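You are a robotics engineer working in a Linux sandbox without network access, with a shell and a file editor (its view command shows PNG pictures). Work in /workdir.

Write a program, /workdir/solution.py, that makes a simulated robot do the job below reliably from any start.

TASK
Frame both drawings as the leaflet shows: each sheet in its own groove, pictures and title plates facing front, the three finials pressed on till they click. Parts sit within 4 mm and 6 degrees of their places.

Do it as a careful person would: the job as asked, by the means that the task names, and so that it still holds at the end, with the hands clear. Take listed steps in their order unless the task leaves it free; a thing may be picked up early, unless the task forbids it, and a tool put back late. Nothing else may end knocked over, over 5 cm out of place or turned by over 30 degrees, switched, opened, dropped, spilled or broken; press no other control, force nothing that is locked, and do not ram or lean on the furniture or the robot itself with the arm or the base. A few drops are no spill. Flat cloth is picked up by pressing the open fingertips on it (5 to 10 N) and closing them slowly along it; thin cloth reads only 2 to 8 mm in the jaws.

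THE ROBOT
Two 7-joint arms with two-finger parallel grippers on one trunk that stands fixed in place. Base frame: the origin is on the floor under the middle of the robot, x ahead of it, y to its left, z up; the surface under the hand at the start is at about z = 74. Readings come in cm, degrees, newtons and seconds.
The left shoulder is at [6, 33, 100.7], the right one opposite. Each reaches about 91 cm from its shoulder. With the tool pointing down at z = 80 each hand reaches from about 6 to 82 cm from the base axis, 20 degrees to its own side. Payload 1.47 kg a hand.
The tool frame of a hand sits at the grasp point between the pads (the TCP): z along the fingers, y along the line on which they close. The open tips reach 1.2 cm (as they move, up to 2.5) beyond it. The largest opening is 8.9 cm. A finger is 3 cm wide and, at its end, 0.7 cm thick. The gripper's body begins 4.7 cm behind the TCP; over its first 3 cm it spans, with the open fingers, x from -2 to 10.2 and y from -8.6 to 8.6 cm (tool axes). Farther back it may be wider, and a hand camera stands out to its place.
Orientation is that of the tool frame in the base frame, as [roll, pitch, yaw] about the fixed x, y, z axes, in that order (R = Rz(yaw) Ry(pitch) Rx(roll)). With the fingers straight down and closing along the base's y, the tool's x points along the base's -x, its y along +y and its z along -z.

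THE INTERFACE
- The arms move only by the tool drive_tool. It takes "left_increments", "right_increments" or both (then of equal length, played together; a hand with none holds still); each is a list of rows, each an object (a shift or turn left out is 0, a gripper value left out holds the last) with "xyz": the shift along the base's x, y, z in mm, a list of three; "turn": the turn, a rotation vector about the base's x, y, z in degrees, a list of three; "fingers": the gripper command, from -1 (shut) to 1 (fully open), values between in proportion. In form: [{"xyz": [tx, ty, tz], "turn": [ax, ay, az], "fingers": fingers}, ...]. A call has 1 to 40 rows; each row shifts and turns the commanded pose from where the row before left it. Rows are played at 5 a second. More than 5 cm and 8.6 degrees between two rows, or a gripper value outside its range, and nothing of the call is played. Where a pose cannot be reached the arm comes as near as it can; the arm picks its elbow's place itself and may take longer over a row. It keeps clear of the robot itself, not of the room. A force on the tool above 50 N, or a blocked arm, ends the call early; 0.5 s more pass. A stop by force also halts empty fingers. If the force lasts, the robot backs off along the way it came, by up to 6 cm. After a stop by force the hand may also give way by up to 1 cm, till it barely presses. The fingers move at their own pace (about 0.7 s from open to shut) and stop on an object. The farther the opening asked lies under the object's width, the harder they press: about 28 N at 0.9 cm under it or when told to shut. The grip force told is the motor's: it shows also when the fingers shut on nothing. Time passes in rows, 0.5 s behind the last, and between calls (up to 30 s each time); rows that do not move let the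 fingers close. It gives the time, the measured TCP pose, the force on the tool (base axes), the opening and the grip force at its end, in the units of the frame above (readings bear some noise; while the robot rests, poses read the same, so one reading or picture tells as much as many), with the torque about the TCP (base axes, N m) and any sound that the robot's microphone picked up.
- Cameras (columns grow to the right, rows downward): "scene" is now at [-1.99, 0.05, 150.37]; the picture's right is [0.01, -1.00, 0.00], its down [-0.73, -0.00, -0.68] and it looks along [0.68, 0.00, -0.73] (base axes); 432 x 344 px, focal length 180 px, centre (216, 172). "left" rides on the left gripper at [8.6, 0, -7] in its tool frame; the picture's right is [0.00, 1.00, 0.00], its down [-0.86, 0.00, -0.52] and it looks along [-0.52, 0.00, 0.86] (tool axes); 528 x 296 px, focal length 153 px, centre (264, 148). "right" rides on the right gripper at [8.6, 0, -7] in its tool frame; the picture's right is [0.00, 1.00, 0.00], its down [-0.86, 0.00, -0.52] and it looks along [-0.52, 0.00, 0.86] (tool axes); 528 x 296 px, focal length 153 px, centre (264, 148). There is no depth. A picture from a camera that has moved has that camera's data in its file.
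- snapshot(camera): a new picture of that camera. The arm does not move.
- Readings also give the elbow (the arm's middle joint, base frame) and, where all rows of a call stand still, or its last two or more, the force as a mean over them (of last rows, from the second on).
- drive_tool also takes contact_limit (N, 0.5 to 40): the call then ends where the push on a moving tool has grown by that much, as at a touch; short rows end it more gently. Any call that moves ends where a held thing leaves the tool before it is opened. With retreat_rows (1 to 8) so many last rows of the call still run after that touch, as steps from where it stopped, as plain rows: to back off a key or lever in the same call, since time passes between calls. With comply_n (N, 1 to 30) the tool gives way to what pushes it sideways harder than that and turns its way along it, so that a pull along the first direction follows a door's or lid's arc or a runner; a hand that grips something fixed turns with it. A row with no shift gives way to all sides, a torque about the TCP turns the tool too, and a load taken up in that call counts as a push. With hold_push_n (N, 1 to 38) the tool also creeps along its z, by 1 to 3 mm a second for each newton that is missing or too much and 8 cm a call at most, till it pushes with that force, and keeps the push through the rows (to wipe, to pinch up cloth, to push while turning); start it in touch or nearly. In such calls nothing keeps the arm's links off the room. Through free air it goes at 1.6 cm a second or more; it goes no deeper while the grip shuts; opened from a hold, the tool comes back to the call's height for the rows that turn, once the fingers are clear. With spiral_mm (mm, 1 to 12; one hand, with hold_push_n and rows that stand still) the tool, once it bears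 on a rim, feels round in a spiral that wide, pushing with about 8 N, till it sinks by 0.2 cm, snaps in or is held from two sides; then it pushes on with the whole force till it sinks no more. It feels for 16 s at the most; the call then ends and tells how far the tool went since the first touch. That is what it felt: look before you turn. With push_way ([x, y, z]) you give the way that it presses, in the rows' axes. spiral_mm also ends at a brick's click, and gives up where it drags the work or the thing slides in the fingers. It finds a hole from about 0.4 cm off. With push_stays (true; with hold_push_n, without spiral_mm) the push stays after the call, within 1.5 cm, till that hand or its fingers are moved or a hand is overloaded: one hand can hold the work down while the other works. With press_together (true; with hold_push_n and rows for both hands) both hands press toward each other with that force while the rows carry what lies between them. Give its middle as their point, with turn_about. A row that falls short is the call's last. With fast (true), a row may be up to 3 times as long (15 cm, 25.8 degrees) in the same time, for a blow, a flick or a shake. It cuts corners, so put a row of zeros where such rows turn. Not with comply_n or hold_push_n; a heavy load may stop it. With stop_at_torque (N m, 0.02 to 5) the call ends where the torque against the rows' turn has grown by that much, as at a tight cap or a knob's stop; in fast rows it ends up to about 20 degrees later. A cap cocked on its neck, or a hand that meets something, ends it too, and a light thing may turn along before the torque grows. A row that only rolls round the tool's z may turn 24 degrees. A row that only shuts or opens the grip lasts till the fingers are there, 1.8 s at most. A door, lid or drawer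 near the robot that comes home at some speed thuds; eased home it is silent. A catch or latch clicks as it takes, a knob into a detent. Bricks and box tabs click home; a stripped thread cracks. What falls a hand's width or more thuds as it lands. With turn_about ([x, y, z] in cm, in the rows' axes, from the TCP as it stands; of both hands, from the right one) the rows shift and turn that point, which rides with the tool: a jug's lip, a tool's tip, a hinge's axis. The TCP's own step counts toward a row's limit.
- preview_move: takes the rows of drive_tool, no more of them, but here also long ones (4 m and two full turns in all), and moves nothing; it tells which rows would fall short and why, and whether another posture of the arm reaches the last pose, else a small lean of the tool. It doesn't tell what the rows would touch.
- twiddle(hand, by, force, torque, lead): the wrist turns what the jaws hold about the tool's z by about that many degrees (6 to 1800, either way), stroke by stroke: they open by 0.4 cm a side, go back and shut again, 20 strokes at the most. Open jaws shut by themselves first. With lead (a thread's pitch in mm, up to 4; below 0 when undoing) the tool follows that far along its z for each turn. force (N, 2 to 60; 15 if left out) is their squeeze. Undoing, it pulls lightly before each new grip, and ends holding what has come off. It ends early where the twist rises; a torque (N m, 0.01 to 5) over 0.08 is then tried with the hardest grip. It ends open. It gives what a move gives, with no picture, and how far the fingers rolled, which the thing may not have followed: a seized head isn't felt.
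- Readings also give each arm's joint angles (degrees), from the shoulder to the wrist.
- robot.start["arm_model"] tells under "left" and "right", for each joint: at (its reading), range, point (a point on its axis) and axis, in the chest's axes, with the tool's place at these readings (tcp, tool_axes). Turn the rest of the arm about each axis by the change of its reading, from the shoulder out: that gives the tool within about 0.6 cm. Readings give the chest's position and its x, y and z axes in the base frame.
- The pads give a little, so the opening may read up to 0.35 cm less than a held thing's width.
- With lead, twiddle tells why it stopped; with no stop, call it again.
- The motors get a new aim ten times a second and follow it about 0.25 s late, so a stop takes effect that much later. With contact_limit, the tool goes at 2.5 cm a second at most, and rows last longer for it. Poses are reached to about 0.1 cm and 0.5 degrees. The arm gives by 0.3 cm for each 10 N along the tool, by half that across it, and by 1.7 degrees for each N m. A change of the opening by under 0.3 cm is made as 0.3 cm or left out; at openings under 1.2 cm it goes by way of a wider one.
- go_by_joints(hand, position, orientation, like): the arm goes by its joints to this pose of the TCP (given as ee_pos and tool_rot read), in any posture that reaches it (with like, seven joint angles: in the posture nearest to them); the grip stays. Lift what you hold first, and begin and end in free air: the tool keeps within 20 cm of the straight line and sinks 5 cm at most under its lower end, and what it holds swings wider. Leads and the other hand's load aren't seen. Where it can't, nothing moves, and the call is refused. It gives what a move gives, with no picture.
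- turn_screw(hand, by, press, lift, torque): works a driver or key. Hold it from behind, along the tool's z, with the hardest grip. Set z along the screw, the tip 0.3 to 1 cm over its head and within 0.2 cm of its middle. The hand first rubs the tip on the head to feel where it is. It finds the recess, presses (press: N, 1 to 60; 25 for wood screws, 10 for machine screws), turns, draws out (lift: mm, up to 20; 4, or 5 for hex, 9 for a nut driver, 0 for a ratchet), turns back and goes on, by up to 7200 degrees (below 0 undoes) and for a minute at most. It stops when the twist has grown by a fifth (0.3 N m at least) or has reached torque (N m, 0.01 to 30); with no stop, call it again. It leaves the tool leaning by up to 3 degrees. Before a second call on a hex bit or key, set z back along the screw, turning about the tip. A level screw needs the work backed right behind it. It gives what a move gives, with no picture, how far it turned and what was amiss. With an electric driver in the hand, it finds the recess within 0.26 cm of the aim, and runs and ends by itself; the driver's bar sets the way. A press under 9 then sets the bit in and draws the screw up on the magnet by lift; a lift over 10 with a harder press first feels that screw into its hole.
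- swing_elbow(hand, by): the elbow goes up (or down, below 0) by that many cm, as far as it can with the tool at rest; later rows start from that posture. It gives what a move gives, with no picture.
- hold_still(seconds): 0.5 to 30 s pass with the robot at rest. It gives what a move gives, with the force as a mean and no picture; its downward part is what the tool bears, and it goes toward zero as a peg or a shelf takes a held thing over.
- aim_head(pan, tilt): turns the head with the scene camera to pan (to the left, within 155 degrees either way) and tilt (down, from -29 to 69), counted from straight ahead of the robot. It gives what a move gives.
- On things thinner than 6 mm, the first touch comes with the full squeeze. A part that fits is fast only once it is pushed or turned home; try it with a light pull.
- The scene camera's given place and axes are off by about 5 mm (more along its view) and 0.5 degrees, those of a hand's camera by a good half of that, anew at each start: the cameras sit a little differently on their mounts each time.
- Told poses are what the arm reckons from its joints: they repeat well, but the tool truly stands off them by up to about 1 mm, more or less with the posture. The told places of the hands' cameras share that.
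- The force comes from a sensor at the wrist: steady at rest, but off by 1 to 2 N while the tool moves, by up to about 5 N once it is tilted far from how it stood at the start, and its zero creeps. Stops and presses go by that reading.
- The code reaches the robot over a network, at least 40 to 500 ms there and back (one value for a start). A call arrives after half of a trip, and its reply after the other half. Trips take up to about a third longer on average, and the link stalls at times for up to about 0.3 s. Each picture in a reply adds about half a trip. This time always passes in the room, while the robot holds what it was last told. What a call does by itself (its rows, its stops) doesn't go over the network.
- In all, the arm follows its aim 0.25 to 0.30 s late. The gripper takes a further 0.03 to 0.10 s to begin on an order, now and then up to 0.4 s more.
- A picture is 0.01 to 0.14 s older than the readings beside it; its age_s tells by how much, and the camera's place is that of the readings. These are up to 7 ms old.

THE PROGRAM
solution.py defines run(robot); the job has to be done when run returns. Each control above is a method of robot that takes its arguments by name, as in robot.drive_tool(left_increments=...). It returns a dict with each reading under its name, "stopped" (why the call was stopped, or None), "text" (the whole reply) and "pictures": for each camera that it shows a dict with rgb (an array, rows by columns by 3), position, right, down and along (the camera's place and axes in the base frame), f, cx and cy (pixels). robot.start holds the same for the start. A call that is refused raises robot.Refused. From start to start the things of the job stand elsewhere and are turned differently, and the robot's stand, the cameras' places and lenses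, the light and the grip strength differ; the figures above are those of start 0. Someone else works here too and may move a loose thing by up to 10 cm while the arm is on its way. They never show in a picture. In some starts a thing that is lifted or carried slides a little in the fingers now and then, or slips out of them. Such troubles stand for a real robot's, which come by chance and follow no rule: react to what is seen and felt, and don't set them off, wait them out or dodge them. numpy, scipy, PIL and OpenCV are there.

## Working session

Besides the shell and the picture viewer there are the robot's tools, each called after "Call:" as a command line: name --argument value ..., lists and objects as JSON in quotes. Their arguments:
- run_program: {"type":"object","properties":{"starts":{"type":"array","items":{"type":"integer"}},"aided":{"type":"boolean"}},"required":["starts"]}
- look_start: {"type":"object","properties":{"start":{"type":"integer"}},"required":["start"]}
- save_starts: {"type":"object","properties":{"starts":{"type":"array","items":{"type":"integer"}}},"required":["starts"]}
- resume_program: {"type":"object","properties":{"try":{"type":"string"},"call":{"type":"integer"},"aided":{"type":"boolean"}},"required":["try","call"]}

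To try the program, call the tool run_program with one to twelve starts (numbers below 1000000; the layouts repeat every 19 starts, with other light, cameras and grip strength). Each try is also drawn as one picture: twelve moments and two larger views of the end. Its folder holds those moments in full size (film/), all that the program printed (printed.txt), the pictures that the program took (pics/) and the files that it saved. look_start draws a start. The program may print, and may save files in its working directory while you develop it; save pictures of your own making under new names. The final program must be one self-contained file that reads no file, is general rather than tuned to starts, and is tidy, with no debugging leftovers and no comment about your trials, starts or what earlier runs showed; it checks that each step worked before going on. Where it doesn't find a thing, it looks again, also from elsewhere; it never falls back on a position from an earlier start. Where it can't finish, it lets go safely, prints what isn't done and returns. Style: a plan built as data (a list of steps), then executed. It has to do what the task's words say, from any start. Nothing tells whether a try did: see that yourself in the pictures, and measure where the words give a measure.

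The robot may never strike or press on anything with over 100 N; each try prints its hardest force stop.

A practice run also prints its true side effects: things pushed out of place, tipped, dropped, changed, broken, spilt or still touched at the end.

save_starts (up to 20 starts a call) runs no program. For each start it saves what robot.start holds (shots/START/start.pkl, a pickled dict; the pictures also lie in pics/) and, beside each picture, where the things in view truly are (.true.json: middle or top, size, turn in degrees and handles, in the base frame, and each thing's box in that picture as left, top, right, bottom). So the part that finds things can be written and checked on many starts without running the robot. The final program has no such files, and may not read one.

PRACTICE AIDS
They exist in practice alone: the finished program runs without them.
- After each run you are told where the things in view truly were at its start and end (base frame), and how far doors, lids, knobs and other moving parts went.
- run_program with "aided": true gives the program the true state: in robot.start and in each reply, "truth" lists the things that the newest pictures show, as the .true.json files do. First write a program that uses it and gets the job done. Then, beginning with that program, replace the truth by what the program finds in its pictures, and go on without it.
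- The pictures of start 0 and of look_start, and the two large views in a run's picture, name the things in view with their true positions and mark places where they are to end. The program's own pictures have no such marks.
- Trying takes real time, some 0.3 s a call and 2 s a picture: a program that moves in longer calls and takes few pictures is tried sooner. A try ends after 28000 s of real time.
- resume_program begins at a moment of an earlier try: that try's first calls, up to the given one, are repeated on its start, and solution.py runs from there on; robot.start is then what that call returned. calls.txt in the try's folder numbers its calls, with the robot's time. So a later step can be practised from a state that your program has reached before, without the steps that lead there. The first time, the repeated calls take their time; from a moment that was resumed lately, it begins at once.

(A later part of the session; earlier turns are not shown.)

```bash
cd /workdir && cat src/e_hunt.py src/f_parts.py src/g_shop.py src/h_motion.py
```

```text
# ---------------------------------------------------------------------------- searching by colour

KINDRED = {"walnut": ("walnut", "board"), "board": ("walnut", "board")}


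class Evidence:
    """What some views say for (up to 1) and against (down to -1) a thing of one colour being at a point."""

    def __init__(self, views, colour, others):
        self.views, self.maps = views, []
        for view in views:
            like = view.likeness(colour)
            screened = view.cover([thing for thing in others if thing.shape.colours[0] not in ("beech", "glass")])
            verdict = np.where(screened, like, 2 * like - 1)
            verdict[view.cover(others, KINDRED.get(colour, (colour,))) | view.cover(view.screens)] = 0
            self.maps.append(verdict.astype(np.float32))

    def at(self, points):
        total, count = np.zeros(points.shape[:-1]), 0.3
        for view, verdict in zip(self.views, self.maps):
            pixels, depth = view.project(points)
            columns, rows = np.moveaxis(np.clip(pixels, 0, view.size - 1).astype(int), -1, 0)
            said = np.where(view.shows(pixels, depth, 0), verdict[rows, columns], 0)
            total, count = total + said, count + np.abs(said)
        return total / np.maximum(count, 0.6 * min(len(self.views), 4))

    def on(self, points, poses):
        """The mean verdict on the points of a shape at each of many poses."""
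        return self.at(points @ poses[:, :3, :3].transpose(0, 2, 1) + poses[:, None, :3, 3]).mean(axis=1)

    def of(self, shape, poses):
        """The verdict on a shape at each of many poses. A flat one also has to end where its colour ends."""
        return self.on(shape.filling, poses) - (0.5 * self.on(shape.halo, poses) if shape.flat else 0)

    def overlap(self, thing):
        """From 0 to 1, how well a placed shape's outline and the patch of its colour around it agree."""
        hits, faults = 0.0, 0.1
        for view, verdict in zip(self.views, self.maps):
            scale = view.focal / max(view.project(apply(thing.pose, thing.shape.middle))[1], 5.0)
            inner, edge, near = (view.cover([thing], thing.shape.colours[:1], rim) for rim in (0, 1, 2 + int(1.2 * scale)))
            hits += verdict[inner].clip(0).sum() / scale ** 2
            faults += (verdict[near & ~edge].clip(0).sum() - verdict[inner].clip(None, 0).sum()) / scale ** 2
        return hits / (hits + faults)

    def improve(self, shape, start, spread):
        """A pose near `start` with a better verdict; `spread` is along and about the base's axes."""
        random, best = np.random.default_rng(0), start
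        for scale in (1.0, 0.8, 0.6, 0.4, 0.3):
            steps = random.normal(size=(80, 6)) * spread * scale
            steps[0] = 0
            about = pose(apply(best, shape.middle))
            tries = about @ twist(steps) @ inverse(about) @ best
            best = about @ twist(steps[np.argsort(-self.of(shape, tries))[:6]].mean(axis=0)) @ inverse(about) @ best
        return best

    def sweep(self, shape, rests, spots, count, yaws=range(0, 360, 12)):
        """The best few poses of a shape that rests in one of these ways on one of these spots."""
        poses = []
        for rest in rests:
            lowest = apply(rest, shape.corners - shape.middle)[:, 2].min()
            middles = spots - lowest * Z
            verdicts = self.at(middles[:, None] + shape.radius / 6 * np.vstack([np.eye(3)[:2], -np.eye(3)[:2]])).mean(axis=1)
            middles = middles[np.argsort(-verdicts + 1e-3 * np.random.default_rng(0).random(len(spots)))[:600]]
            for yaw in yaws:
                some = np.repeat([spin(Z, yaw) @ rest @ pose(-shape.middle)], len(middles), axis=0)
                some[:, :3, 3] += middles
                poses.append(some)
        return self.choose(shape, np.concatenate(poses), count)

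    def scatter(self, shape, spots, count):
        """The best few of many poses, turned at random, that pass through places of the shape's colour over these spots."""
        random = np.random.default_rng(0)
        places = (spots[:, None] + np.arange(0.3, 20, 1.2)[:, None] * Z).reshape(-1, 3)
        places = places[np.argsort(-self.at(places) + 0.1 * random.random(len(places)))[:400]]
        poses = twist(np.c_[random.choice(places, 8000), Rotation.random(8000, random_state=0).as_rotvec(degrees=True)])
        return self.choose(shape, poses @ twist(np.c_[-random.choice(shape.filling, 8000), np.zeros((8000, 3))]), count)

    def choose(self, shape, poses, count):
        """The best few of these poses that differ from each other."""
        poses = poses[np.argsort(-self.of(shape, poses))[:3000]]
        found = []
        while len(poses) and len(found) < count:
            found.append(poses[0])
            far = np.linalg.norm(poses[:, :3, 3] - poses[0, :3, 3], axis=1) > shape.radius / 2
            poses = poses[far | (np.einsum("nij,ij->n", poses[:, :3, :3], poses[0, :3, :3]) < 2.4)]
        return found


# ---------------------------------------------------------------------------- the parts of the frame

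Hold = namedtuple("Hold", "tool width opening cost")

# alike: turns of the shape that change nothing
# rests: the ways in which it can stand or lie; stops: the ways in which it may be put down to be taken anew
# mouth: its height over its seat as it first enters; inside: the height under which it is safely in
# play: how far it may be off in x and y as it enters; wobble: how far it may lean in its rack
Kind = namedtuple("Kind", "name shape alike rests stops holds mouth inside play wobble", defaults=[0.4])


def holds(points, closings, angles, bites):
    """All ways to take a shape, as tool poses in its frame, each with what speaks against it.

    A point is (place, cost), a closing (axis, width, opening, cost) and a bite (how far the tips
    go past the point, how far the point lies off the middle of the pads, cost).
    """
    result = []
    for (point, a), (axis, width, opening, b), angle, (past, off, c), side in itertools.product(
            points, closings, angles, bites, (1, -1)):
        way = apply(spin(axis, angle), -Z)
        tool = frame(point, way, np.cross(side * axis, way)) @ shift(-off, 0, past - tip_reach(width))
        result.append(Hold(tool, width, opening, a + b + c))
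    return sorted(result, key=lambda hold: hold.cost)


def both_ways(*values):
    return sorted({sign * value for value in values for sign in (1, -1)})


def all_round(*rests):
    return [spin(Z, yaw) @ rest for rest in rests for yaw in range(0, 360, 45)]


HALF_TURN = spin(Z, 180)
CORNER_BITES = [(0.75, off, 4) for off in both_ways(0.75)] + [(0.55, off, 7) for off in both_ways(0.95)]
POST_HOLDS = holds([(z * Z, cost) for z, cost in ((11.2, 0), (9.5, 4), (6.8, 8), (4.0, 12), (1.5, 16), (0.6, 20))],
                   [(Y, 3.0, 5.2, 0), (X, 2.2, 4.4, 6), (Y, 3.0, 3.9, 8), (X, 2.2, 3.1, 14)],
                   both_ways(0, 30, 45, 60, 90, 120), [(2.0, 0, 0), (0.8, 0, 3)] + CORNER_BITES)
POST_RESTS = [SAME, spin(X, 90), spin(Y, 90)]
SHEET_HOLDS = holds([(12.0 * Z, 0)], [(Y, SHEET_THICKNESS, 2.2, 0)], both_ways(0, 15), [(1.5, 0, 0)])
PLATE_HOLDS = holds([(0.9 * Z, 0)], [(X, 5.6, 7.0, 0), (X, 5.6, 6.4, 8)], both_ways(0, 16, 22, 30, 40),
                    [(past, off, cost) for past, cost in ((0.55, 0), (0.4, 3)) for off in both_ways(0, 0.5)])
FINIAL_HOLDS = holds([(2.14 * Z, 0)], [(Y, 1.9, 3.7, 0), (Y, 1.9, 2.8, 8)], both_ways(0, 30, 45, 60, 90),
                     [(1.7, 0, 0), (0.7, 0, 3)] + CORNER_BITES)
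RAIL_HOLDS = holds([((x, 0, 0.6), abs(x) * 3) for x in both_ways(0, 4)], [(Y, 3.2, 5.2, 0), (Y, 3.2, 4.2, 8)],
                   both_ways(0, 20), [(1.15, 0, 0), (0.35, 0, 12)])


def post_kind(name, alike):
    return Kind(name, POST, alike, POST_RESTS, all_round(spin(Y, 90), spin(Y, -90), spin(X, 90)), POST_HOLDS, 1.5, 0.95, (0.15, 0.15))


def sheet_kind(name, shape, alike):
    return Kind(name, shape, alike, [spin(X, 90)], [], SHEET_HOLDS, POST_HEIGHT, 9.0, (0.2, 0.14))


def plate_kind(colour):
    return Kind("plate", title_plate(colour), [SAME], [spin(X, 90)], [], PLATE_HOLDS, 1.0, 0.65, (0.13, 0.11), 3.0)


END_POST, MIDDLE_POST = post_kind("end post", [SAME]), post_kind("middle post", [SAME, HALF_TURN])
BACKING, PANE = sheet_kind("backing", sheet("board"), [SAME]), sheet_kind("pane", sheet("glass"), [SAME])
POT, LEAF = sheet_kind("drawing", sheet("cream"), [SAME]), sheet_kind("drawing", sheet("blue"), [SAME])
MOUNT = sheet_kind("mount", window_mount(), [SAME])
TOP_RAIL = Kind("rail", RAIL, [SAME, HALF_TURN], [SAME, spin(X, 90)], all_round(SAME)[:4], RAIL_HOLDS,
                PIN_HEIGHT, 1.3, (0.12, 0.12))
KNOB = Kind("finial", FINIAL, [spin(Z, a) for a in range(0, 360, 15)], [SAME, spin(Y, 85)],
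            [SAME] + all_round(spin(Y, 85)), FINIAL_HOLDS, PIN_HEIGHT - RAIL_THICKNESS, 0.55, (0.12, 0.12))
SIGNS = {"left": 1, "right": -1}


class Part(Body):
    """A part with its home in the rack of one side and its seat on the plinth."""

    def __init__(self, name, kind, side, home, seat):
        super().__init__(name, kind.shape)
        self.kind, self.side, self.home, self.seat = kind, side, home, seat
        self.last_seen, self.gripped, self.doubt, self.carry = None, None, None, None
        self.shunned, self.folds = [], np.empty((0, 3))

    @property
    def held(self):
        return isinstance(self.carrier, Hand)

    def lose(self):
        self.last_seen, self.place, self.carrier = self.pose, None, None


def parts():
    """The kit, by name. In the racks all parts face the robot; the plinth's -x end is its left end."""
    kit = []

    def add(name, kind, side, home, seat, turn=0):
        home = shift(home[0], SIGNS[side] * home[1], home[2]) @ spin(Z, turn - 90)
        kit.append(Part(name, kind, side, home, pose(seat) @ spin(Z, turn)))

    top = POST_HEIGHT + RAIL_THICKNESS
    for side, sign in SIGNS.items():
        add(f"{side} post", END_POST, side, (2, -4, 0), (-sign * POST_PITCH, POST_LINE, 0), 90 - 90 * sign)
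        add(f"{side} finial", KNOB, side, (-5, -4, 0), (-sign * POST_PITCH, POST_LINE, top))
        add(f"{side} title plate", plate_kind("gold" if sign > 0 else "silver"), side, (-10.5, -4, 0.2),
            (-sign * POST_PITCH / 2, PLATE_LINE, 0))
        for groove, kind in enumerate((BACKING, POT if sign > 0 else LEAF, MOUNT, PANE)):
            add(f"{side} {kind.name}", kind, side, (SHEET_SLOTS[kind.name], 6, -1.4),
                (-sign * POST_PITCH / 2, POST_LINE + (1.5 - groove) * GROOVE_PITCH, 0))
    add("middle post", MIDDLE_POST, "left", (2, -9.8, 0), (0, POST_LINE, 0))
    add("middle finial", KNOB, "left", (-5, -9.8, 0), (0, POST_LINE, top))
    kit.append(Part("top rail", TOP_RAIL, "right", shift(0, 9.9, 0.8), shift(0, POST_LINE, POST_HEIGHT)))
    return {part.name: part for part in kit}


# ---------------------------------------------------------------------------- the workplace

RACK_TOP, PLINTH_TOP = TABLE + 1.8, TABLE + 2.4
TABLE_FRONT, TABLE_BACK, TABLE_SIDE = 23.0, 85.0, 64.0
FURNITURE = [Placed(Shape(("table", box(200, 200, -10, 0))), shift(TABLE_FRONT + 100, 0, TABLE)),
             Placed(Shape(("leaflet", box(20, 200, 0, 34))), shift(TABLE_BACK + 10, 0, TABLE))]


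class Shop:
    """The robot and all that is known of the things around it."""

    def __init__(self, robot):
        self.link = Link(robot)
        self.hands = {side: Hand(self.link, side) for side in SIGNS}
        self.cameras = {name: Camera(name) for name in ("scene", *SIGNS)}
        self.plinth = Body("plinth", PLINTH)
        self.racks = {side: Body(f"{side} rack", rack(sign)) for side, sign in SIGNS.items()}
        self.parts = parts()

    @property
    def stands(self):
        return [*self.racks.values(), self.plinth]

    def things(self, *but):
        return [body.placed for body in (*self.stands, *self.parts.values()) if body.known and body not in but]

    def carried_by(self, body):
        return [part for part in self.parts.values() if part.carrier is body]

    def other_hand(self, hand):
        return next(other for other in self.hands.values() if other is not hand)

    def obstacles(self, hand, *but):
        """What a hand has to keep clear of. The other hand is parked while it moves."""
        other = self.other_hand(hand)
        return Obstacles(self.things(*but) + FURNITURE + [Placed(gripper(FULL_OPENING), other.park)] + limbs(other.chain, other.rest))

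    def hands_for(self, place):
        """Both hands, the one on the side of the place first."""
        middle = np.mean([body.pose[1, 3] for body in self.racks.values() if body.known] or 0)
        return sorted(self.hands.values(), key=lambda hand: hand.sign * (middle - place[1]))

    def look(self, name):
        picture = self.link.robot.snapshot(camera=name)["pictures"][name]
        screens = [Placed(gripper(round(hand.opening, 1)), hand.pose) for hand in self.hands.values()]
        screens += [arm for hand in self.hands.values() if hand.side != name for arm in limbs(hand.chain, hand.joints)]
        view = View(self.cameras[name], picture, screens)
        if view.camera.white is None:
            view.balance()
        return view

    def ground(self, spots):
        """The spots, each at the height of the table or of the rack or plinth that stands there."""
        spots = np.array(spots, float)
        spots[:, 2] = TABLE
        for body in self.stands:
            if body.known:
                spots[body.shape.distance(apply(inverse(body.pose), spots + Z)) < 0, 2] = body.pose[2, 3]
        return spots

    def spots(self, pitch, about=None, within=None):
        """A grid over the table, or over the part of it near a place."""
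        spots = corners(np.arange(TABLE_FRONT, TABLE_BACK, pitch), np.arange(-TABLE_SIDE, TABLE_SIDE, pitch), [TABLE])
        if about is not None:
            spots = spots[np.linalg.norm(spots[:, :2] - about[:2], axis=1) < within]
        return self.ground(spots)


# ---------------------------------------------------------------------------- getting about

CEILING, ROOM, SLIDE = 116.0, 1.8, 2.4
HAND_CAMERA = pose((8.6, 0, -7)) @ spin(Y, -31) @ spin(Z, 90)


def crossings(start, goal):
    """Lists of poses that lead to the goal: turning the short way, and with a whole turn more either way."""
    yield [goal]
    for whole in sorted((-360, 360), key=lambda turn: turn * between(start, goal)[1][2]):
        shares = np.linspace(0, 1, 7)[1:]
        yield [pose(at[:3, 3], (spin(Z, whole * share) @ at)[:3, :3]) for share in shares for at in [blend(start, goal, share)]]


def routes(shop, hand, goal, opening):
    """Paths that rise, cross clear of everything and come down to the goal, each with the joints at its end."""
    load = shop.carried_by(hand)
    obstacles = shop.obstacles(hand, *load)
    fingers = gripper(round(max(opening, hand.opening), 1))

    def clear(tool):
        return obstacles.gap(fingers, tool) > ROOM and all(
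            obstacles.gap(part.shape, moved(tool @ part.place, -sag * Z)) > 0.5 * ROOM for part in load for sag in (0, SLIDE))

    start, reach = hand.aim, hand.chain.within_reach
    for leap, which in itertools.product((40, 90), range(3)):
        for height in np.arange(min(start[2, 3], goal[2, 3]), CEILING, 2.0):
            top, end = (at_height(at, max(at[2, 3], height)) for at in (start, goal))
            across = [reach(at) for at in [top] + stations(top, *list(crossings(top, end))[which])]
            if all(map(clear, across[::-1])):
                path = [reach(at) for at in stations(start, top)] + across[1:]
                path += [reach(at) for at in stations(end, goal)[:-1]] + [goal]
                joints = hand.chain.follow(path, hand.joints, leap)
                if joints is not None:
                    yield path, joints
                    break


def best_route(shop, hand, goal, opening=None, onward=()):
    """The first route that ends in a posture from which the way leads on through other poses, or None."""
    for path, joints in routes(shop, hand, goal, opening or 0.0):
        if hand.chain.follow(map(hand.chain.within_reach, stations(goal, *onward)), joints) is not None:
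            return path
    return None


def travel(shop, hand, goal, opening=None, onward=()):
    """Goes to a pose in free air, by way of the park where the arm's posture does not lead there."""
    park(shop, shop.other_hand(hand))
    path = best_route(shop, hand, goal, opening, onward)
    if path is None:
        park(shop, hand)
        path = best_route(shop, hand, goal, opening, onward) or best_route(shop, hand, goal, opening)
    if path is None:
        raise Trouble(f"the {hand.side} hand finds no way to {np.round(goal[:3, 3])}")
    if hand.move(*path, opening=opening, rest=1):
        raise Trouble(f"the {hand.side} hand was stopped on its way")
    way, turn = apart(hand.pose, goal)
    if way > 0.6 or turn > 2.5:
        hand.aim = hand.pose
        raise Trouble(f"the {hand.side} hand fell short of {np.round(goal[:3, 3])}")


def above(shop, hand, tool, opening):
    """The lowest pose over a tool pose at which the gripper has room all round."""
    obstacles = shop.obstacles(hand, *shop.carried_by(hand))
    rise = next((z for z in np.arange(3.0, 20.0) if obstacles.gap(gripper(opening), moved(tool, z * Z)) > ROOM + 0.2), 20.0)
    return hand.chain.within_reach(moved(tool, rise * Z))


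def park(shop, hand):
    """Takes a hand out of the way and sets its posture right again."""
    if apart(hand.aim, hand.park)[0] > 1:
        top = at_height(hand.aim, hand.park[2, 3])
        plain = [*map(hand.chain.within_reach, stations(hand.aim, top)), pose(hand.park[:3, 3], top[:3, :3])]
        if hand.move(*(best_route(shop, hand, hand.park) or plain)) or hand.pose[2, 3] < hand.park[2, 3] - 5:
            raise Trouble(f"the {hand.side} hand does not get out of the way")
    if np.abs(hand.joints - hand.rest).max() > 20 or apart(hand.pose, hand.aim)[0] > 1:
        hand.swing_home()


def postures(hand, tool, obstacles):
    """The joint angles in which an arm comes to a pose from its park, turning one way round or the other."""
    for way in itertools.islice(crossings(hand.park, moved(tool, 10 * Z)), 2):
        path = [*map(hand.chain.within_reach, stations(hand.park, *way, pace=12, sweep=24)), tool]
        joints = hand.chain.follow(path, hand.rest, leap=70)
        if joints is not None and (lean(tool) < 25 or min(obstacles.gap(*arm) for arm in limbs(hand.chain, joints)[1:]) > 0):
            yield joints


def discomfort(hand, tool, obstacles):
    """What speaks against the posture that a pose needs; None where the arm does not get there."""
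    efforts = []
    for joints in postures(hand, tool, obstacles):
        efforts.append(strain(joints))
        if abs(joints[6]) < 150:
            break
    return min(efforts, default=None)


def viewpoint(shop, hand, body, used, distance):
    """A tool pose from which the hand's camera sees a body well, and otherwise than from the used ones."""
    obstacles, others = shop.obstacles(hand), shop.things(body)
    points, choices = apply(body.pose, body.shape.filling), []
    for side, tilt, farther in itertools.product(range(0, 360, 30), (25, 0, -15), (0, 4, 9, 15)):
        tool = pointing_down((0, 0, 0), side, tilt)
        eye = tool @ HAND_CAMERA
        tool = moved(tool, body.middle - eye[:3, 3] - (distance + farther) * eye[:3, 2])
        if obstacles.gap(gripper(FULL_OPENING), tool) > ROOM + 0.2:
            eye = tool @ HAND_CAMERA
            again = max([eye[:3, 2] @ (at @ HAND_CAMERA)[:3, 2] for at in used], default=0.0)
            cost = 40 * screened(eye[:3, 3], points, others).mean() + 0.8 * farther + 50 * max(again - 0.6, 0)
            choices.append((cost + 0.02 * apart(hand.aim, tool)[1], tool))
    best = (np.inf, None)
    for cost, tool in sorted(choices, key=lambda choice: choice[0]):
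        if cost > best[0]:
            break
        effort = discomfort(hand, tool, obstacles)
        if effort is not None and cost + effort < best[0]:
            best = (cost + effort, tool)
    return best[1]


Grasp = namedtuple("Grasp", "cost tool floor")
Carry = namedtuple("Carry", "cost hand hold take leave stop", defaults=[None])
RISES = (0.0, 1.5, 3.0, 5.0, 8.0, 12.0)
MOST_LEAN = 62


class Stance:
    """A part at one pose, and how well a hand can hold it there. It may be let go `slack` above that pose."""

    def __init__(self, shop, hand, part, at, slack=0.0):
        self.hand, self.part, self.at, self.grasps = hand, part, at, {}
        self.obstacles, self.itself = shop.obstacles(hand, part), Obstacles([Placed(part.shape, at)])
        self.floors = np.linspace(0, slack, 12 if slack else 1)

    def tools(self, hold):
        return [tool for turn in self.part.kind.alike for tool in [self.at @ turn @ hold.tool] if lean(tool) < MOST_LEAN]

    def gap(self, hold, tool):
        return min(self.obstacles.gap(gripper(opening), tool) for opening in (hold.opening, hold.width))

    def objections(self, hold, tool):
        """The cost of leaning, of turning the hand, of a grip that has failed and of cloth between the fingers."""
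        failed = sum(hand is self.hand and np.dot(apart(tool, bad), (1, 0.1)) < 1.2 for hand, bad in self.part.shunned)
        pinched = np.abs(apply(inverse(tool), self.part.folds) - 0.7 * Z) < (1.7, hold.opening / 2 + 0.4, 2.1)
        return 0.25 * lean(tool) + 0.03 * apart(tool, self.hand.aim)[1] + 15 * failed + 8 * np.sqrt(pinched.all(axis=1).sum())

    def grasp(self, hold):
        """The best turn of a hold, with its cost and how near to its pose the tool can come."""
        if id(hold) in self.grasps:
            return self.grasps[id(hold)]
        best = Grasp(np.inf, None, None)
        for cost, tool in sorted(((self.objections(hold, tool), tool) for tool in self.tools(hold)), key=lambda pair: pair[0]):
            if cost > best.cost or min(self.itself.gap(gripper(hold.opening), moved(tool, z * Z)) for z in RISES) < 0.05:
                continue
            floor = next((z for z in self.floors if self.gap(hold, moved(tool, z * Z)) > 0.12), None)
            if floor is None:
                continue
            gap = min(self.gap(hold, moved(tool, (floor + z) * Z)) for z in RISES[1:])
            effort = discomfort(self.hand, moved(tool, floor * Z), self.obstacles) if gap > 0.12 else None
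            if effort is not None:
                best = min(best, Grasp(cost + effort + 20 * max(0.6 - gap, 0), tool, floor), key=lambda grasp: grasp.cost)
        return self.grasps.setdefault(id(hold), best)


def plan_carry(start, target, limit=np.inf):
    """The best way, cheaper than the limit, to carry a part from one stance to another; or None."""
    best = None
    for hold in start.part.kind.holds:
        if hold.cost >= limit:
            break
        if target.tools(hold) and hold.cost + start.grasp(hold).cost < limit:
            cost = hold.cost + start.grasp(hold).cost + target.grasp(hold).cost
            if cost < limit:
                best, limit = Carry(cost, start.hand, hold, start.grasp(hold).tool, target.grasp(hold).tool), cost
    return best
```

```bash
cd /workdir && cat src/i_find.py src/j_plinth.py
```

```text
# ---------------------------------------------------------------------------- finding parts

Sighting = namedtuple("Sighting", "pose merit")


def about_middle(shape, turn):
    return pose(shape.middle) @ turn @ pose(-shape.middle)


def underside(shape, at):
    return apply(at, shape.corners)[:, 2].min()


def settled(shop, part, at):
    """The pose, put right where the part nearly rests in one of its usual ways; else None."""
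    up = at[2, :3]
    downs = [sign * rest[2, :3] for rest in part.kind.rests for sign in ((1,) if rest is SAME else (1, -1))]
    if part.kind is KNOB:
        downs = [Z, np.r_[np.sin(np.radians(85)) * unit(up[:2] + 1e-9), np.cos(np.radians(85))]]
    nearest = max(downs, key=lambda way: way @ up)
    change = about_middle(part.shape, pose(axes=Rotation.align_vectors([up], [nearest])[0].as_matrix()))
    if np.linalg.norm(apply(change, part.shape.corners) - part.shape.corners, axis=1).max() > 0.8:
        return None
    at = at @ change
    ground = shop.ground(apply(at, part.shape.filling))[:, 2].max()
    gap = underside(part.shape, at) - ground
    return moved(at, -gap * Z) if abs(gap) < 0.7 else None


def sight(shop, part, views, evidence, start):
    """Fits a loose part to the views. Its merit, up to 1, tells how well edges and colour agree."""
    others, lever = shop.things(part), np.degrees(0.3 / part.shape.radius)

    def fitted(at, spread, bonus):
        fit = fit_edges([(part.shape, SAME)], at, spread, views, others, pose(apply(at, part.shape.middle)))
        edges = fit.share * fit.support / (fit.support + 2) * (apply(fit.pose, part.shape.middle)[0] < TABLE_BACK - 2)
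        sunk = max(TABLE - 0.15 - underside(part.shape, fit.pose), 0)
        return Sighting(fit.pose, bonus - 0.3 * sunk + np.sqrt(edges * evidence.overlap(Placed(part.shape, fit.pose))))

    free = fitted(start, [0.3] * 3 + [2 * lever] * 3, 0.0)
    rests = [settled(shop, part, at) for at in (free.pose, start)]
    resting = [fitted(at, [0.2, 0.2, 0.04, 0.2, 0.2, lever], 0.05) for at in rests if at is not None]
    return max([free] + resting, key=lambda seen: seen.merit)


def best_way_round(shop, part, views, evidence, at):
    """The best sighting near a pose, also with the part turned end for end and rolled over."""
    turns = [SAME] if at[2, 2] > 0.9 else [SAME, spin(at[2, :3] * (1, 1, 0), 180)]
    if part.shape.flat:
        turns = [SAME, spin(Y, 90)]
    rolls = [SAME, spin(Z, 90)] if part.shape is POST else [SAME]
    starts = [at @ about_middle(part.shape, turn @ roll) for turn in turns for roll in rolls]
    return max((sight(shop, part, views, evidence, start) for start in starts), key=lambda seen: seen.merit)


def hunt(shop, part, views, about=None, within=None):
    """The likeliest place of a loose part in the views, on the whole table or near a spot."""
    evidence, shape = Evidence(views, part.shape.colours[0], shop.things(part)), part.shape
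    spots = shop.spots(min(1.0, shape.radius / 4), about, within)
    starts = [at for rest in part.kind.rests for at in evidence.sweep(shape, [rest], spots, 2)]
    tumble = np.r_[[shape.radius / 10] * 3, 8, 8, 8]
    tumbled = evidence.sweep(shape, part.kind.rests, spots + 0.4 * shape.radius * Z, 1) + starts[::2]
    if shape.radius > 3:
        scattered = [evidence.improve(shape, at, 1.5 * tumble) for at in evidence.scatter(shape, spots, 16)]
        tumbled += evidence.choose(shape, np.array(scattered), 4)
    starts += [evidence.improve(shape, evidence.improve(shape, start, tumble), tumble / 2) for start in tumbled]
    best = max((sight(shop, part, views, evidence, start) for start in starts), key=lambda seen: seen.merit)
    return max(best, best_way_round(shop, part, views, evidence, best.pose), key=lambda seen: seen.merit)


def presence(shop, part, views, at):
    """How well the views show the part at a pose: above 0.45 if it is there."""
    others = shop.things(part)
    fit = fit_edges([(part.shape, SAME)], at, [0.08, 0.08, 0.05, 1.2, 0.3, 0.5], views, others)
    if COLOURS[part.shape.colours[0]].faint:
        return fit.share + 0.15
    return fit.share + 0.2 * Evidence(views, part.shape.colours[0], others).on(part.shape.filling, fit.pose[None])[0]


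def pieces_of(shop, body):
    return [(body.shape, SAME)] + [(part.shape, part.place) for part in shop.carried_by(body) if part.kind is not PANE]


def refit(shop, body, views, start, spread, about=None, focus=np.inf):
    """Fits a rack or the plinth, with all that stands in it."""
    return fit_edges(pieces_of(shop, body), start, spread, views, shop.things(body, *shop.carried_by(body)), about, focus)


def find_stand(shop, body, views, spots, yaws):
    """Looks for a rack or the plinth on these spots of the table; tells whether it is there."""
    evidence = Evidence(views, body.shape.colours[0], shop.things(body, *shop.carried_by(body)))
    top, starts = PLINTH_TOP if body is shop.plinth else RACK_TOP, []
    for found in evidence.sweep(body.shape, [SAME], spots, 3, yaws):
        if body is shop.plinth:
            found = evidence.improve(body.shape, levelled(found, top), np.array([1, 1, 0, 0, 0, 4]))
            starts += [found, found @ HALF_TURN]
        else:
            starts += [levelled(found, top) @ shift(x, y) for x in (-2, 0, 2) for y in (-2, 0, 2)]
    fits = [refit(shop, body, views, start, [1, 1, 0.1, 0.1, 0.1, 3]) for start in starts]
    fit = max(fits, key=lambda fit: fit.support * fit.share)
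    if body.known:
        kept = refit(shop, body, views, body.pose, [0.2, 0.2, 0.1, 0.1, 0.1, 0.5])
        if kept.support * kept.share > 0.85 * fit.support * fit.share:
            return True
    if fit.share > 0.55:
        body.put(levelled(fit.pose, top))
        body.complaints = 0
    return fit.share > 0.55


def find_stands(shop):
    """Finds racks and plinth with the scene camera, turning the head where one does not show."""
    missing = shop.stands
    for aim in (None, (0, 55), (20, 50), (-20, 50)):
        if aim is not None:
            shop.link.call("aim_head", pan=aim[0], tilt=aim[1])
        views, spots = [shop.look("scene")], shop.spots(1.0)
        spots[:, 2] = TABLE
        for body in list(missing):
            sign = next((SIGNS[side] for side, one in shop.racks.items() if one is body), 0)
            if find_stand(shop, body, views, spots[sign * spots[:, 1] >= 10 * abs(sign)], (0,) if sign else range(0, 180, 12)):
                missing.remove(body)
        if not missing:
            return views[0]
    raise Trouble(f"the {missing[0].name} is not to be seen")


def anchor(shop, body, view, spot):
    """Puts a rack or the plinth where a close view has it, most exactly near a spot. Raises if it has been moved."""
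    start = levelled(body.pose, PLINTH_TOP if body is shop.plinth else RACK_TOP)
    about = pose(spot, start[:3, :3])
    fit = refit(shop, body, [view], start, [0.2, 0.2, 0.015, 0.04, 0.04, 0.6], about)
    if fit.length < 25:
        return fit
    if fit.share < 0.56:
        wide = refit(shop, body, [view], start, [0.8, 0.8, 0.015, 0.04, 0.04, 3.0], about)
        fit = wide if wide.share > fit.share + 0.08 else fit
    if fit.share < 0.52 - 0.08 * body.complaints:
        body.complaints += 1
        raise Trouble(f"the {body.name} is not where it was")
    body.put(refit(shop, body, [view], fit.pose, [0.15, 0.15, 0.05, 0.15, 0.15, 0.3], about, focus=8).pose)
    return fit


def stripes(view, others, at):
    """How strongly the +x face of a post at this pose shows grooves; None where the view does not tell."""
    across = np.arange(-2, 2, 0.1) * GROOVE_PITCH
    points = apply(at, corners([1.1], across, np.arange(1.5, 12.6, 1.0))).reshape(len(across), -1, 3)
    pixels, depth = view.project(points)
    seen = view.shows(pixels, depth).all(axis=0) & ~view.hidden(points[::13].reshape(-1, 3), others).reshape(4, -1).any(axis=0)
    seen &= unit(view.pose[:3, 3] - points[20, 5]) @ at[:3, 0] > 0.3
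    seen &= np.linalg.norm(pixels[-1] - pixels[0], axis=1) > 11
    if seen.sum() < 3:
        return None
    lightness = view.sample(view.tints[0], pixels[:, seen])
    lightness -= np.polynomial.polynomial.polyvander(across, 1) @ np.polynomial.polynomial.polyfit(across, lightness, 1)
    return float(np.abs((lightness * np.exp(2j * np.pi * across / GROOVE_PITCH)[:, None]).mean()))


def grooves_turned(shop, part, views):
    """Whether an end post has its grooves on the other side than thought; None where the views do not tell."""
    faces = [[stripes(view, shop.things(part), part.pose @ turn) for view in views] for turn in (SAME, HALF_TURN)]
    front, back = (max((value for value in face if value is not None), default=None) for face in faces)
    if front is not None and back is not None:
        return back > front
    if front is not None or back is not None:
        return front < 0.025 if back is None else back > 0.025
    return None


def folds_near(shop, part, views):
    """Points beside a part that the cloth on the table may take up."""
    outline = apply(part.pose, part.shape.corners)
    low, high = outline.min(axis=0) - 3, outline.max(axis=0) + 3
    points = corners(np.arange(low[0], high[0], 0.6), np.arange(low[1], high[1], 0.6), TABLE + np.arange(0.2, 5, 0.6))
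    points = points[part.shape.distance(apply(inverse(part.pose), points)) > 0]
    return points[Evidence(views, "cloth", shop.things()).at(points) > 0.6]


def inspect(shop, part):
    """Looks at a loose part from several sides and notes how it lies; tells whether it was there."""
    hand, views, used = shop.hands_for(part.middle)[0], [], []
    for count in range(1, 6):
        tool = viewpoint(shop, hand, part, used, 15 + 0.8 * part.shape.radius)
        if tool is None:
            break
        used.append(tool)
        try:
            travel(shop, hand, tool, FULL_OPENING)
        except Trouble:
            continue
        views.append(shop.look(hand.side))
        if len(views) >= 2:
            evidence = Evidence(views, part.shape.colours[0], shop.things(part))
            seen = best_way_round(shop, part, views, evidence, part.pose)
            if seen.merit < 0.72:
                seen = max(seen, hunt(shop, part, views, part.middle, 13), key=lambda one: one.merit)
            if seen.merit > 0.5:
                part.put(seen.pose)
                turned_over = grooves_turned(shop, part, views) if part.kind is END_POST else False
                if turned_over:
                    part.put(part.pose @ HALF_TURN)
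                if turned_over is not None and seen.merit > 0.8 - 0.05 * count:
                    part.folds = folds_near(shop, part, views)
                    return True
    return False


def overview(shop, hand, spot, sides=(0, 45, 90)):
    """Views of the table around a spot, from above and from aslant."""
    views = []
    for side in sides:
        tilt = 25 * max(1 - abs(side) / 75, 0)
        back = heading(side * hand.sign) * (2.5 - side / 14) - 9.5 * X
        goal = hand.chain.within_reach(pointing_down(np.r_[spot[:2], 100.0] + back, side * hand.sign, tilt))
        try:
            travel(shop, hand, above(shop, hand, moved(goal, -3 * Z), FULL_OPENING), FULL_OPENING)
            views.append(shop.look(hand.side))
        except Trouble:
            continue
    return views


def survey(shop):
    """Finds the racks, the plinth and the parts, and learns how the cameras sit on their mounts."""
    for hand in shop.hands.values():
        hand.swing_home()
    for part in shop.parts.values():
        part.place, part.carrier = part.home, shop.racks[part.side]
    scene, views = find_stands(shop), {}
    for side, hand in shop.hands.items():
        views[side] = [shop.look(side)] + overview(shop, hand, shop.racks[side].pose[:3, 3], (90, 45, 0, -60))
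        park(shop, hand)
        if len(views[side]) < 4:
            raise Trouble(f"the {side} rack could not be looked over")
        learn_mount(shop, views[side][1:], [shop.racks[side], shop.plinth])
    learn_mount(shop, [scene], shop.stands, trusted=True)
    gone = [part for part in shop.parts.values() if presence(shop, part, views[part.side][1:], part.pose) < 0.45]
    for part in gone:
        part.lose()
    for part in gone:
        seen = hunt(shop, part, views[part.side], part.last_seen[:3, 3], 14 + 2.5 * part.shape.radius)
        if seen.merit > 0.45:
            part.put(seen.pose)


def learn_mount(shop, views, bodies, trusted=False):
    """Calibrates the camera of these views on racks and plinth, whose places improve too unless they are trusted."""
    rough = [1.0, 1.0, 0.3, 0.3, 0.3, 1.5]
    for spread in (rough, [0.25, 0.25, 0.2, 0.3, 0.3, 0.5], [0.1, 0.1, 0.1, 0.15, 0.15, 0.15]):
        sightings = []
        for body in bodies:
            others = shop.things(body)
            pieces = pieces_of(shop, body) if spread is rough else [(body.shape, SAME)]
            fits = [fit_edges(pieces, body.pose, spread, [view], others) for view in views]
            matches = [match for fit in fits if fit.share > 0.45 for match in fit.matches]
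            sightings.append((body.pose, ARM_DOUBT if trusted else ON_TABLE, matches))
        for body, at in zip(bodies, calibrate(views[0].camera, sightings)):
            if not trusted:
                body.put(at)


# ---------------------------------------------------------------------------- sliding things over the table

class Floor:
    """The room that a body has when it is slid about. A state is the place of its middle and how far it has turned."""

    ORIGIN, FINE, CELL = np.array([0.0, -80.0]), 4, np.array([1.5, 1.5, 10.0])

    def __init__(self, body, others, front):
        self.start, self.middle = body.pose, body.middle[:2]
        free = np.zeros((160 * self.FINE, 100 * self.FINE), np.uint8)
        cv2.rectangle(free, self.cells((front, -TABLE_SIDE)).tolist(), self.cells((TABLE_BACK + 1, TABLE_SIDE)).tolist(), 1, -1)
        for shape, at in others:
            cv2.fillConvexPoly(free, cv2.convexHull(self.cells(apply(at, shape.corners)[:, :2])), 0)
        self.map = (cv2.distanceTransform(free, cv2.DIST_L2, 5) - cv2.distanceTransform(1 - free, cv2.DIST_L2, 5)) / self.FINE
        outline = apply(body.pose, body.shape.corners)[:, :2] - self.middle
        outline = outline[ConvexHull(outline).vertices] @ (1, 1j)
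        self.outline = np.concatenate([np.linspace(a, b, 1 + int(abs(b - a) / 1.5)) for a, b in zip(outline, np.roll(outline, 1))])
        self.units = np.array([1, 1, np.radians(body.shape.radius / 2)])

    def cells(self, points):
        return np.round((points - self.ORIGIN) * self.FINE).astype(np.int32).clip(0, (100 * self.FINE - 1, 160 * self.FINE - 1))

    def room(self, states):
        points = (states[..., :2] @ (1, 1j))[..., None] + np.exp(1j * np.radians(states[..., 2:])) * self.outline
        cells = self.cells(np.stack([points.real, points.imag], axis=-1))
        return self.map[cells[..., 1], cells[..., 0]].min(axis=-1)

    def pose(self, state):
        return shift(*state[:2]) @ spin(Z, state[2]) @ shift(*-self.middle) @ self.start

    def state(self, at):
        change = at @ inverse(self.start)
        return np.r_[apply(change, np.r_[self.middle, 0])[:2], bearing(change[:3, 0])]

    def courses(self, goals):
        """For each state that can be reached, cheapest first: its cost and the poses on the way to it."""
        home = np.r_[self.middle, 0]
        low = np.r_[((15, -TABLE_SIDE) - self.middle) // self.CELL[:2], -27].astype(int)
        steps = np.moveaxis(np.indices((48, int(2 * TABLE_SIDE / self.CELL[1]) + 2, 55)), 0, -1)
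        states = home + (steps + low) * self.CELL
        rooms = np.array([self.room(layer) for layer in states])
        least = min(self.room(home) - 0.5, 0.3)
        tolls = np.where(rooms > least, 1 + 3 * (2 - rooms).clip(0) ** 2, np.inf).ravel()
        nodes = np.arange(rooms.size).reshape(rooms.shape)
        pairs = [(np.delete(nodes, -1, axis).ravel(), np.delete(nodes, 0, axis).ravel()) for axis in range(3)]
        costs = np.concatenate([(tolls[a] + tolls[b]) / 2 * size for (a, b), size in zip(pairs, self.CELL * self.units)])
        graph = sparse.csr_matrix((costs, np.concatenate(pairs, axis=1)), shape=(rooms.size,) * 2)
        totals, before = dijkstra(graph, directed=False, indices=nodes[tuple(-low)], return_predecessors=True)
        goals = [goal + (0, 0, whole) for goal in goals for whole in (-360, 0, 360) if abs(goal[2] + whole) < 270]
        ends = [nodes[tuple((np.round((goal - home) / self.CELL).astype(int) - low).clip(0, np.array(nodes.shape) - 1))] for goal in goals]
        for node, goal in sorted(zip(ends, goals), key=lambda pair: totals[pair[0]]):
            if np.isfinite(totals[node]):
                chain = [node]
                while before[chain[-1]] >= 0:
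                    chain.append(before[chain[-1]])
                yield totals[node], self.straightened(np.vstack([states.reshape(-1, 3)[chain[::-1]], goal]))

    def straightened(self, states):
        rooms, first, poses = self.room(states), 0, [self.start]
        while first < len(states) - 1:
            for last in range(len(states) - 1, first, -1):
                line = np.linspace(states[first], states[last], 2 + int(np.linalg.norm((states[last] - states[first]) * self.units)))
                if self.room(line).mean() > min(rooms[first:last + 1].mean(), 2.0) - 0.3 and (
                        self.room(line).min() > min(rooms[first:last + 1].min(), 1.5) - 0.2):
                    break
            poses += map(self.pose, line[1:])
            first = last
        return poses


def best_shove(shop, body, course, holds):
    """The hand, hold and tool poses by which a body is slid the farthest along a course in comfort."""
    best = (np.inf, None)
    marks = sorted({*range(0, len(course), 3), len(course) - 1})
    for hand, hold in itertools.product(shop.hands.values(), holds):
        obstacles, tools = shop.obstacles(hand, body), [at @ hold.tool for at in course]
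        fingers, cost = gripper(hold.opening), hold.cost + 0.01 * np.dot(apart(tools[0], hand.park), (10, 1))
        if cost > best[0] or min(obstacles.gap(fingers, moved(tools[0], z * Z)) for z in (0.5, 3, 6)) < 0.4:
            continue
        for joints in postures(hand, tools[0], obstacles):
            worst = strain(joints)
            for mark in marks[1:]:
                joints = hand.chain.follow([tools[mark]], joints)
                if joints is None or obstacles.gap(fingers, moved(tools[mark], 0.5 * Z)) < 0.4 or cost + worst > best[0]:
                    break
                worst = max(worst, strain(joints))
                total = cost + worst + (10 + 40 * (1 - mark / marks[-1]) if mark < marks[-1] else 0)
                best = min(best, (total, (hand, hold, course[:mark + 1])), key=lambda pair: pair[0])
    if best[1] is None:
        raise Trouble(f"there is no way to slide the {body.name}")
    return best[1]


def socket_holds():
    """Ways to pinch the plinth between its front and a socket, with the corner of one fingertip in the socket."""
    result = []
    for socket, tilt, side in itertools.product((0, -1, 1), (30, -30), (1, -1)):
        way = apply(spin(Y, tilt), -Z)
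        corner = (socket * POST_PITCH - 0.32 * np.sign(way[0]), -2.08, -0.42)
        tool = frame(corner, way, side * X)
        result.append(Hold(tool @ shift(1.5 * np.sign(tool[2, 0]), 0, -tip_reach(6.2)), 5.05, 6.2, 8 * abs(socket) + 2 * (tool[2, 0] < 0)))
    return result


def shove_plinth(shop, hand, hold, course):
    plinth = shop.plinth
    travel(shop, hand, above(shop, hand, course[0] @ hold.tool, hold.opening), hold.opening, [at @ hold.tool for at in course[::4]])
    anchor(shop, plinth, shop.look(hand.side), apply(course[0] @ hold.tool, 2 * Z))
    error = inverse(course[0]) @ levelled(plinth.pose, PLINTH_TOP)
    tools = [at @ blend(error, SAME, min(i / 6, 1)) @ hold.tool for i, at in enumerate(course)]
    hand.move(moved(tools[0], 1.0 * Z))
    hand.move(tools[0], pace=0.25, contact_limit=3)
    gripped = hand.pose[2, 3] < tools[0][2, 3] + 0.2
    if gripped:
        hand.fingers(0)
        gripped = abs(hand.opening - hold.width) < 0.4
        if gripped:
            with contextlib.suppress(Slipped):
                hand.move(*tools[1:], pace=0.4, contact_limit=25)
            plinth.put(levelled(hand.pose @ inverse(hold.tool), PLINTH_TOP))
        hand.fingers(hold.opening)
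    hand.nudge(7 * Z, rest=1)
    if not gripped:
        raise Trouble("the plinth could not be gripped")
    anchor(shop, plinth, shop.look(hand.side), plinth.middle)


def bring_plinth(shop):
    """Slides the plinth to where both hands work well, with its front to the robot."""
    x, y, _ = np.array([body.middle for body in shop.racks.values()]).T
    place = shift(np.clip(x.min() - 10, 48, 54), y.mean(), PLINTH_TOP) @ spin(Z, -90)
    for _ in range(8):
        shop.plinth.put(levelled(shop.plinth.pose, PLINTH_TOP))
        way, turn = apart(shop.plinth.pose, place)
        if way < 3.5 and turn < 8 and abs(shop.plinth.pose[1, 3] - place[1, 3]) < 1.5:
            return
        floor = Floor(shop.plinth, shop.things(shop.plinth), TABLE_FRONT)
        _, course = next(floor.courses([floor.state(moved(place, x * X)) for x in (0, -1.5, -3)]), (None, None))
        if course is None:
            raise Trouble("the plinth is hemmed in")
        shove_plinth(shop, *best_shove(shop, shop.plinth, course, socket_holds()))
    raise Trouble("the plinth does not come to its place")
```

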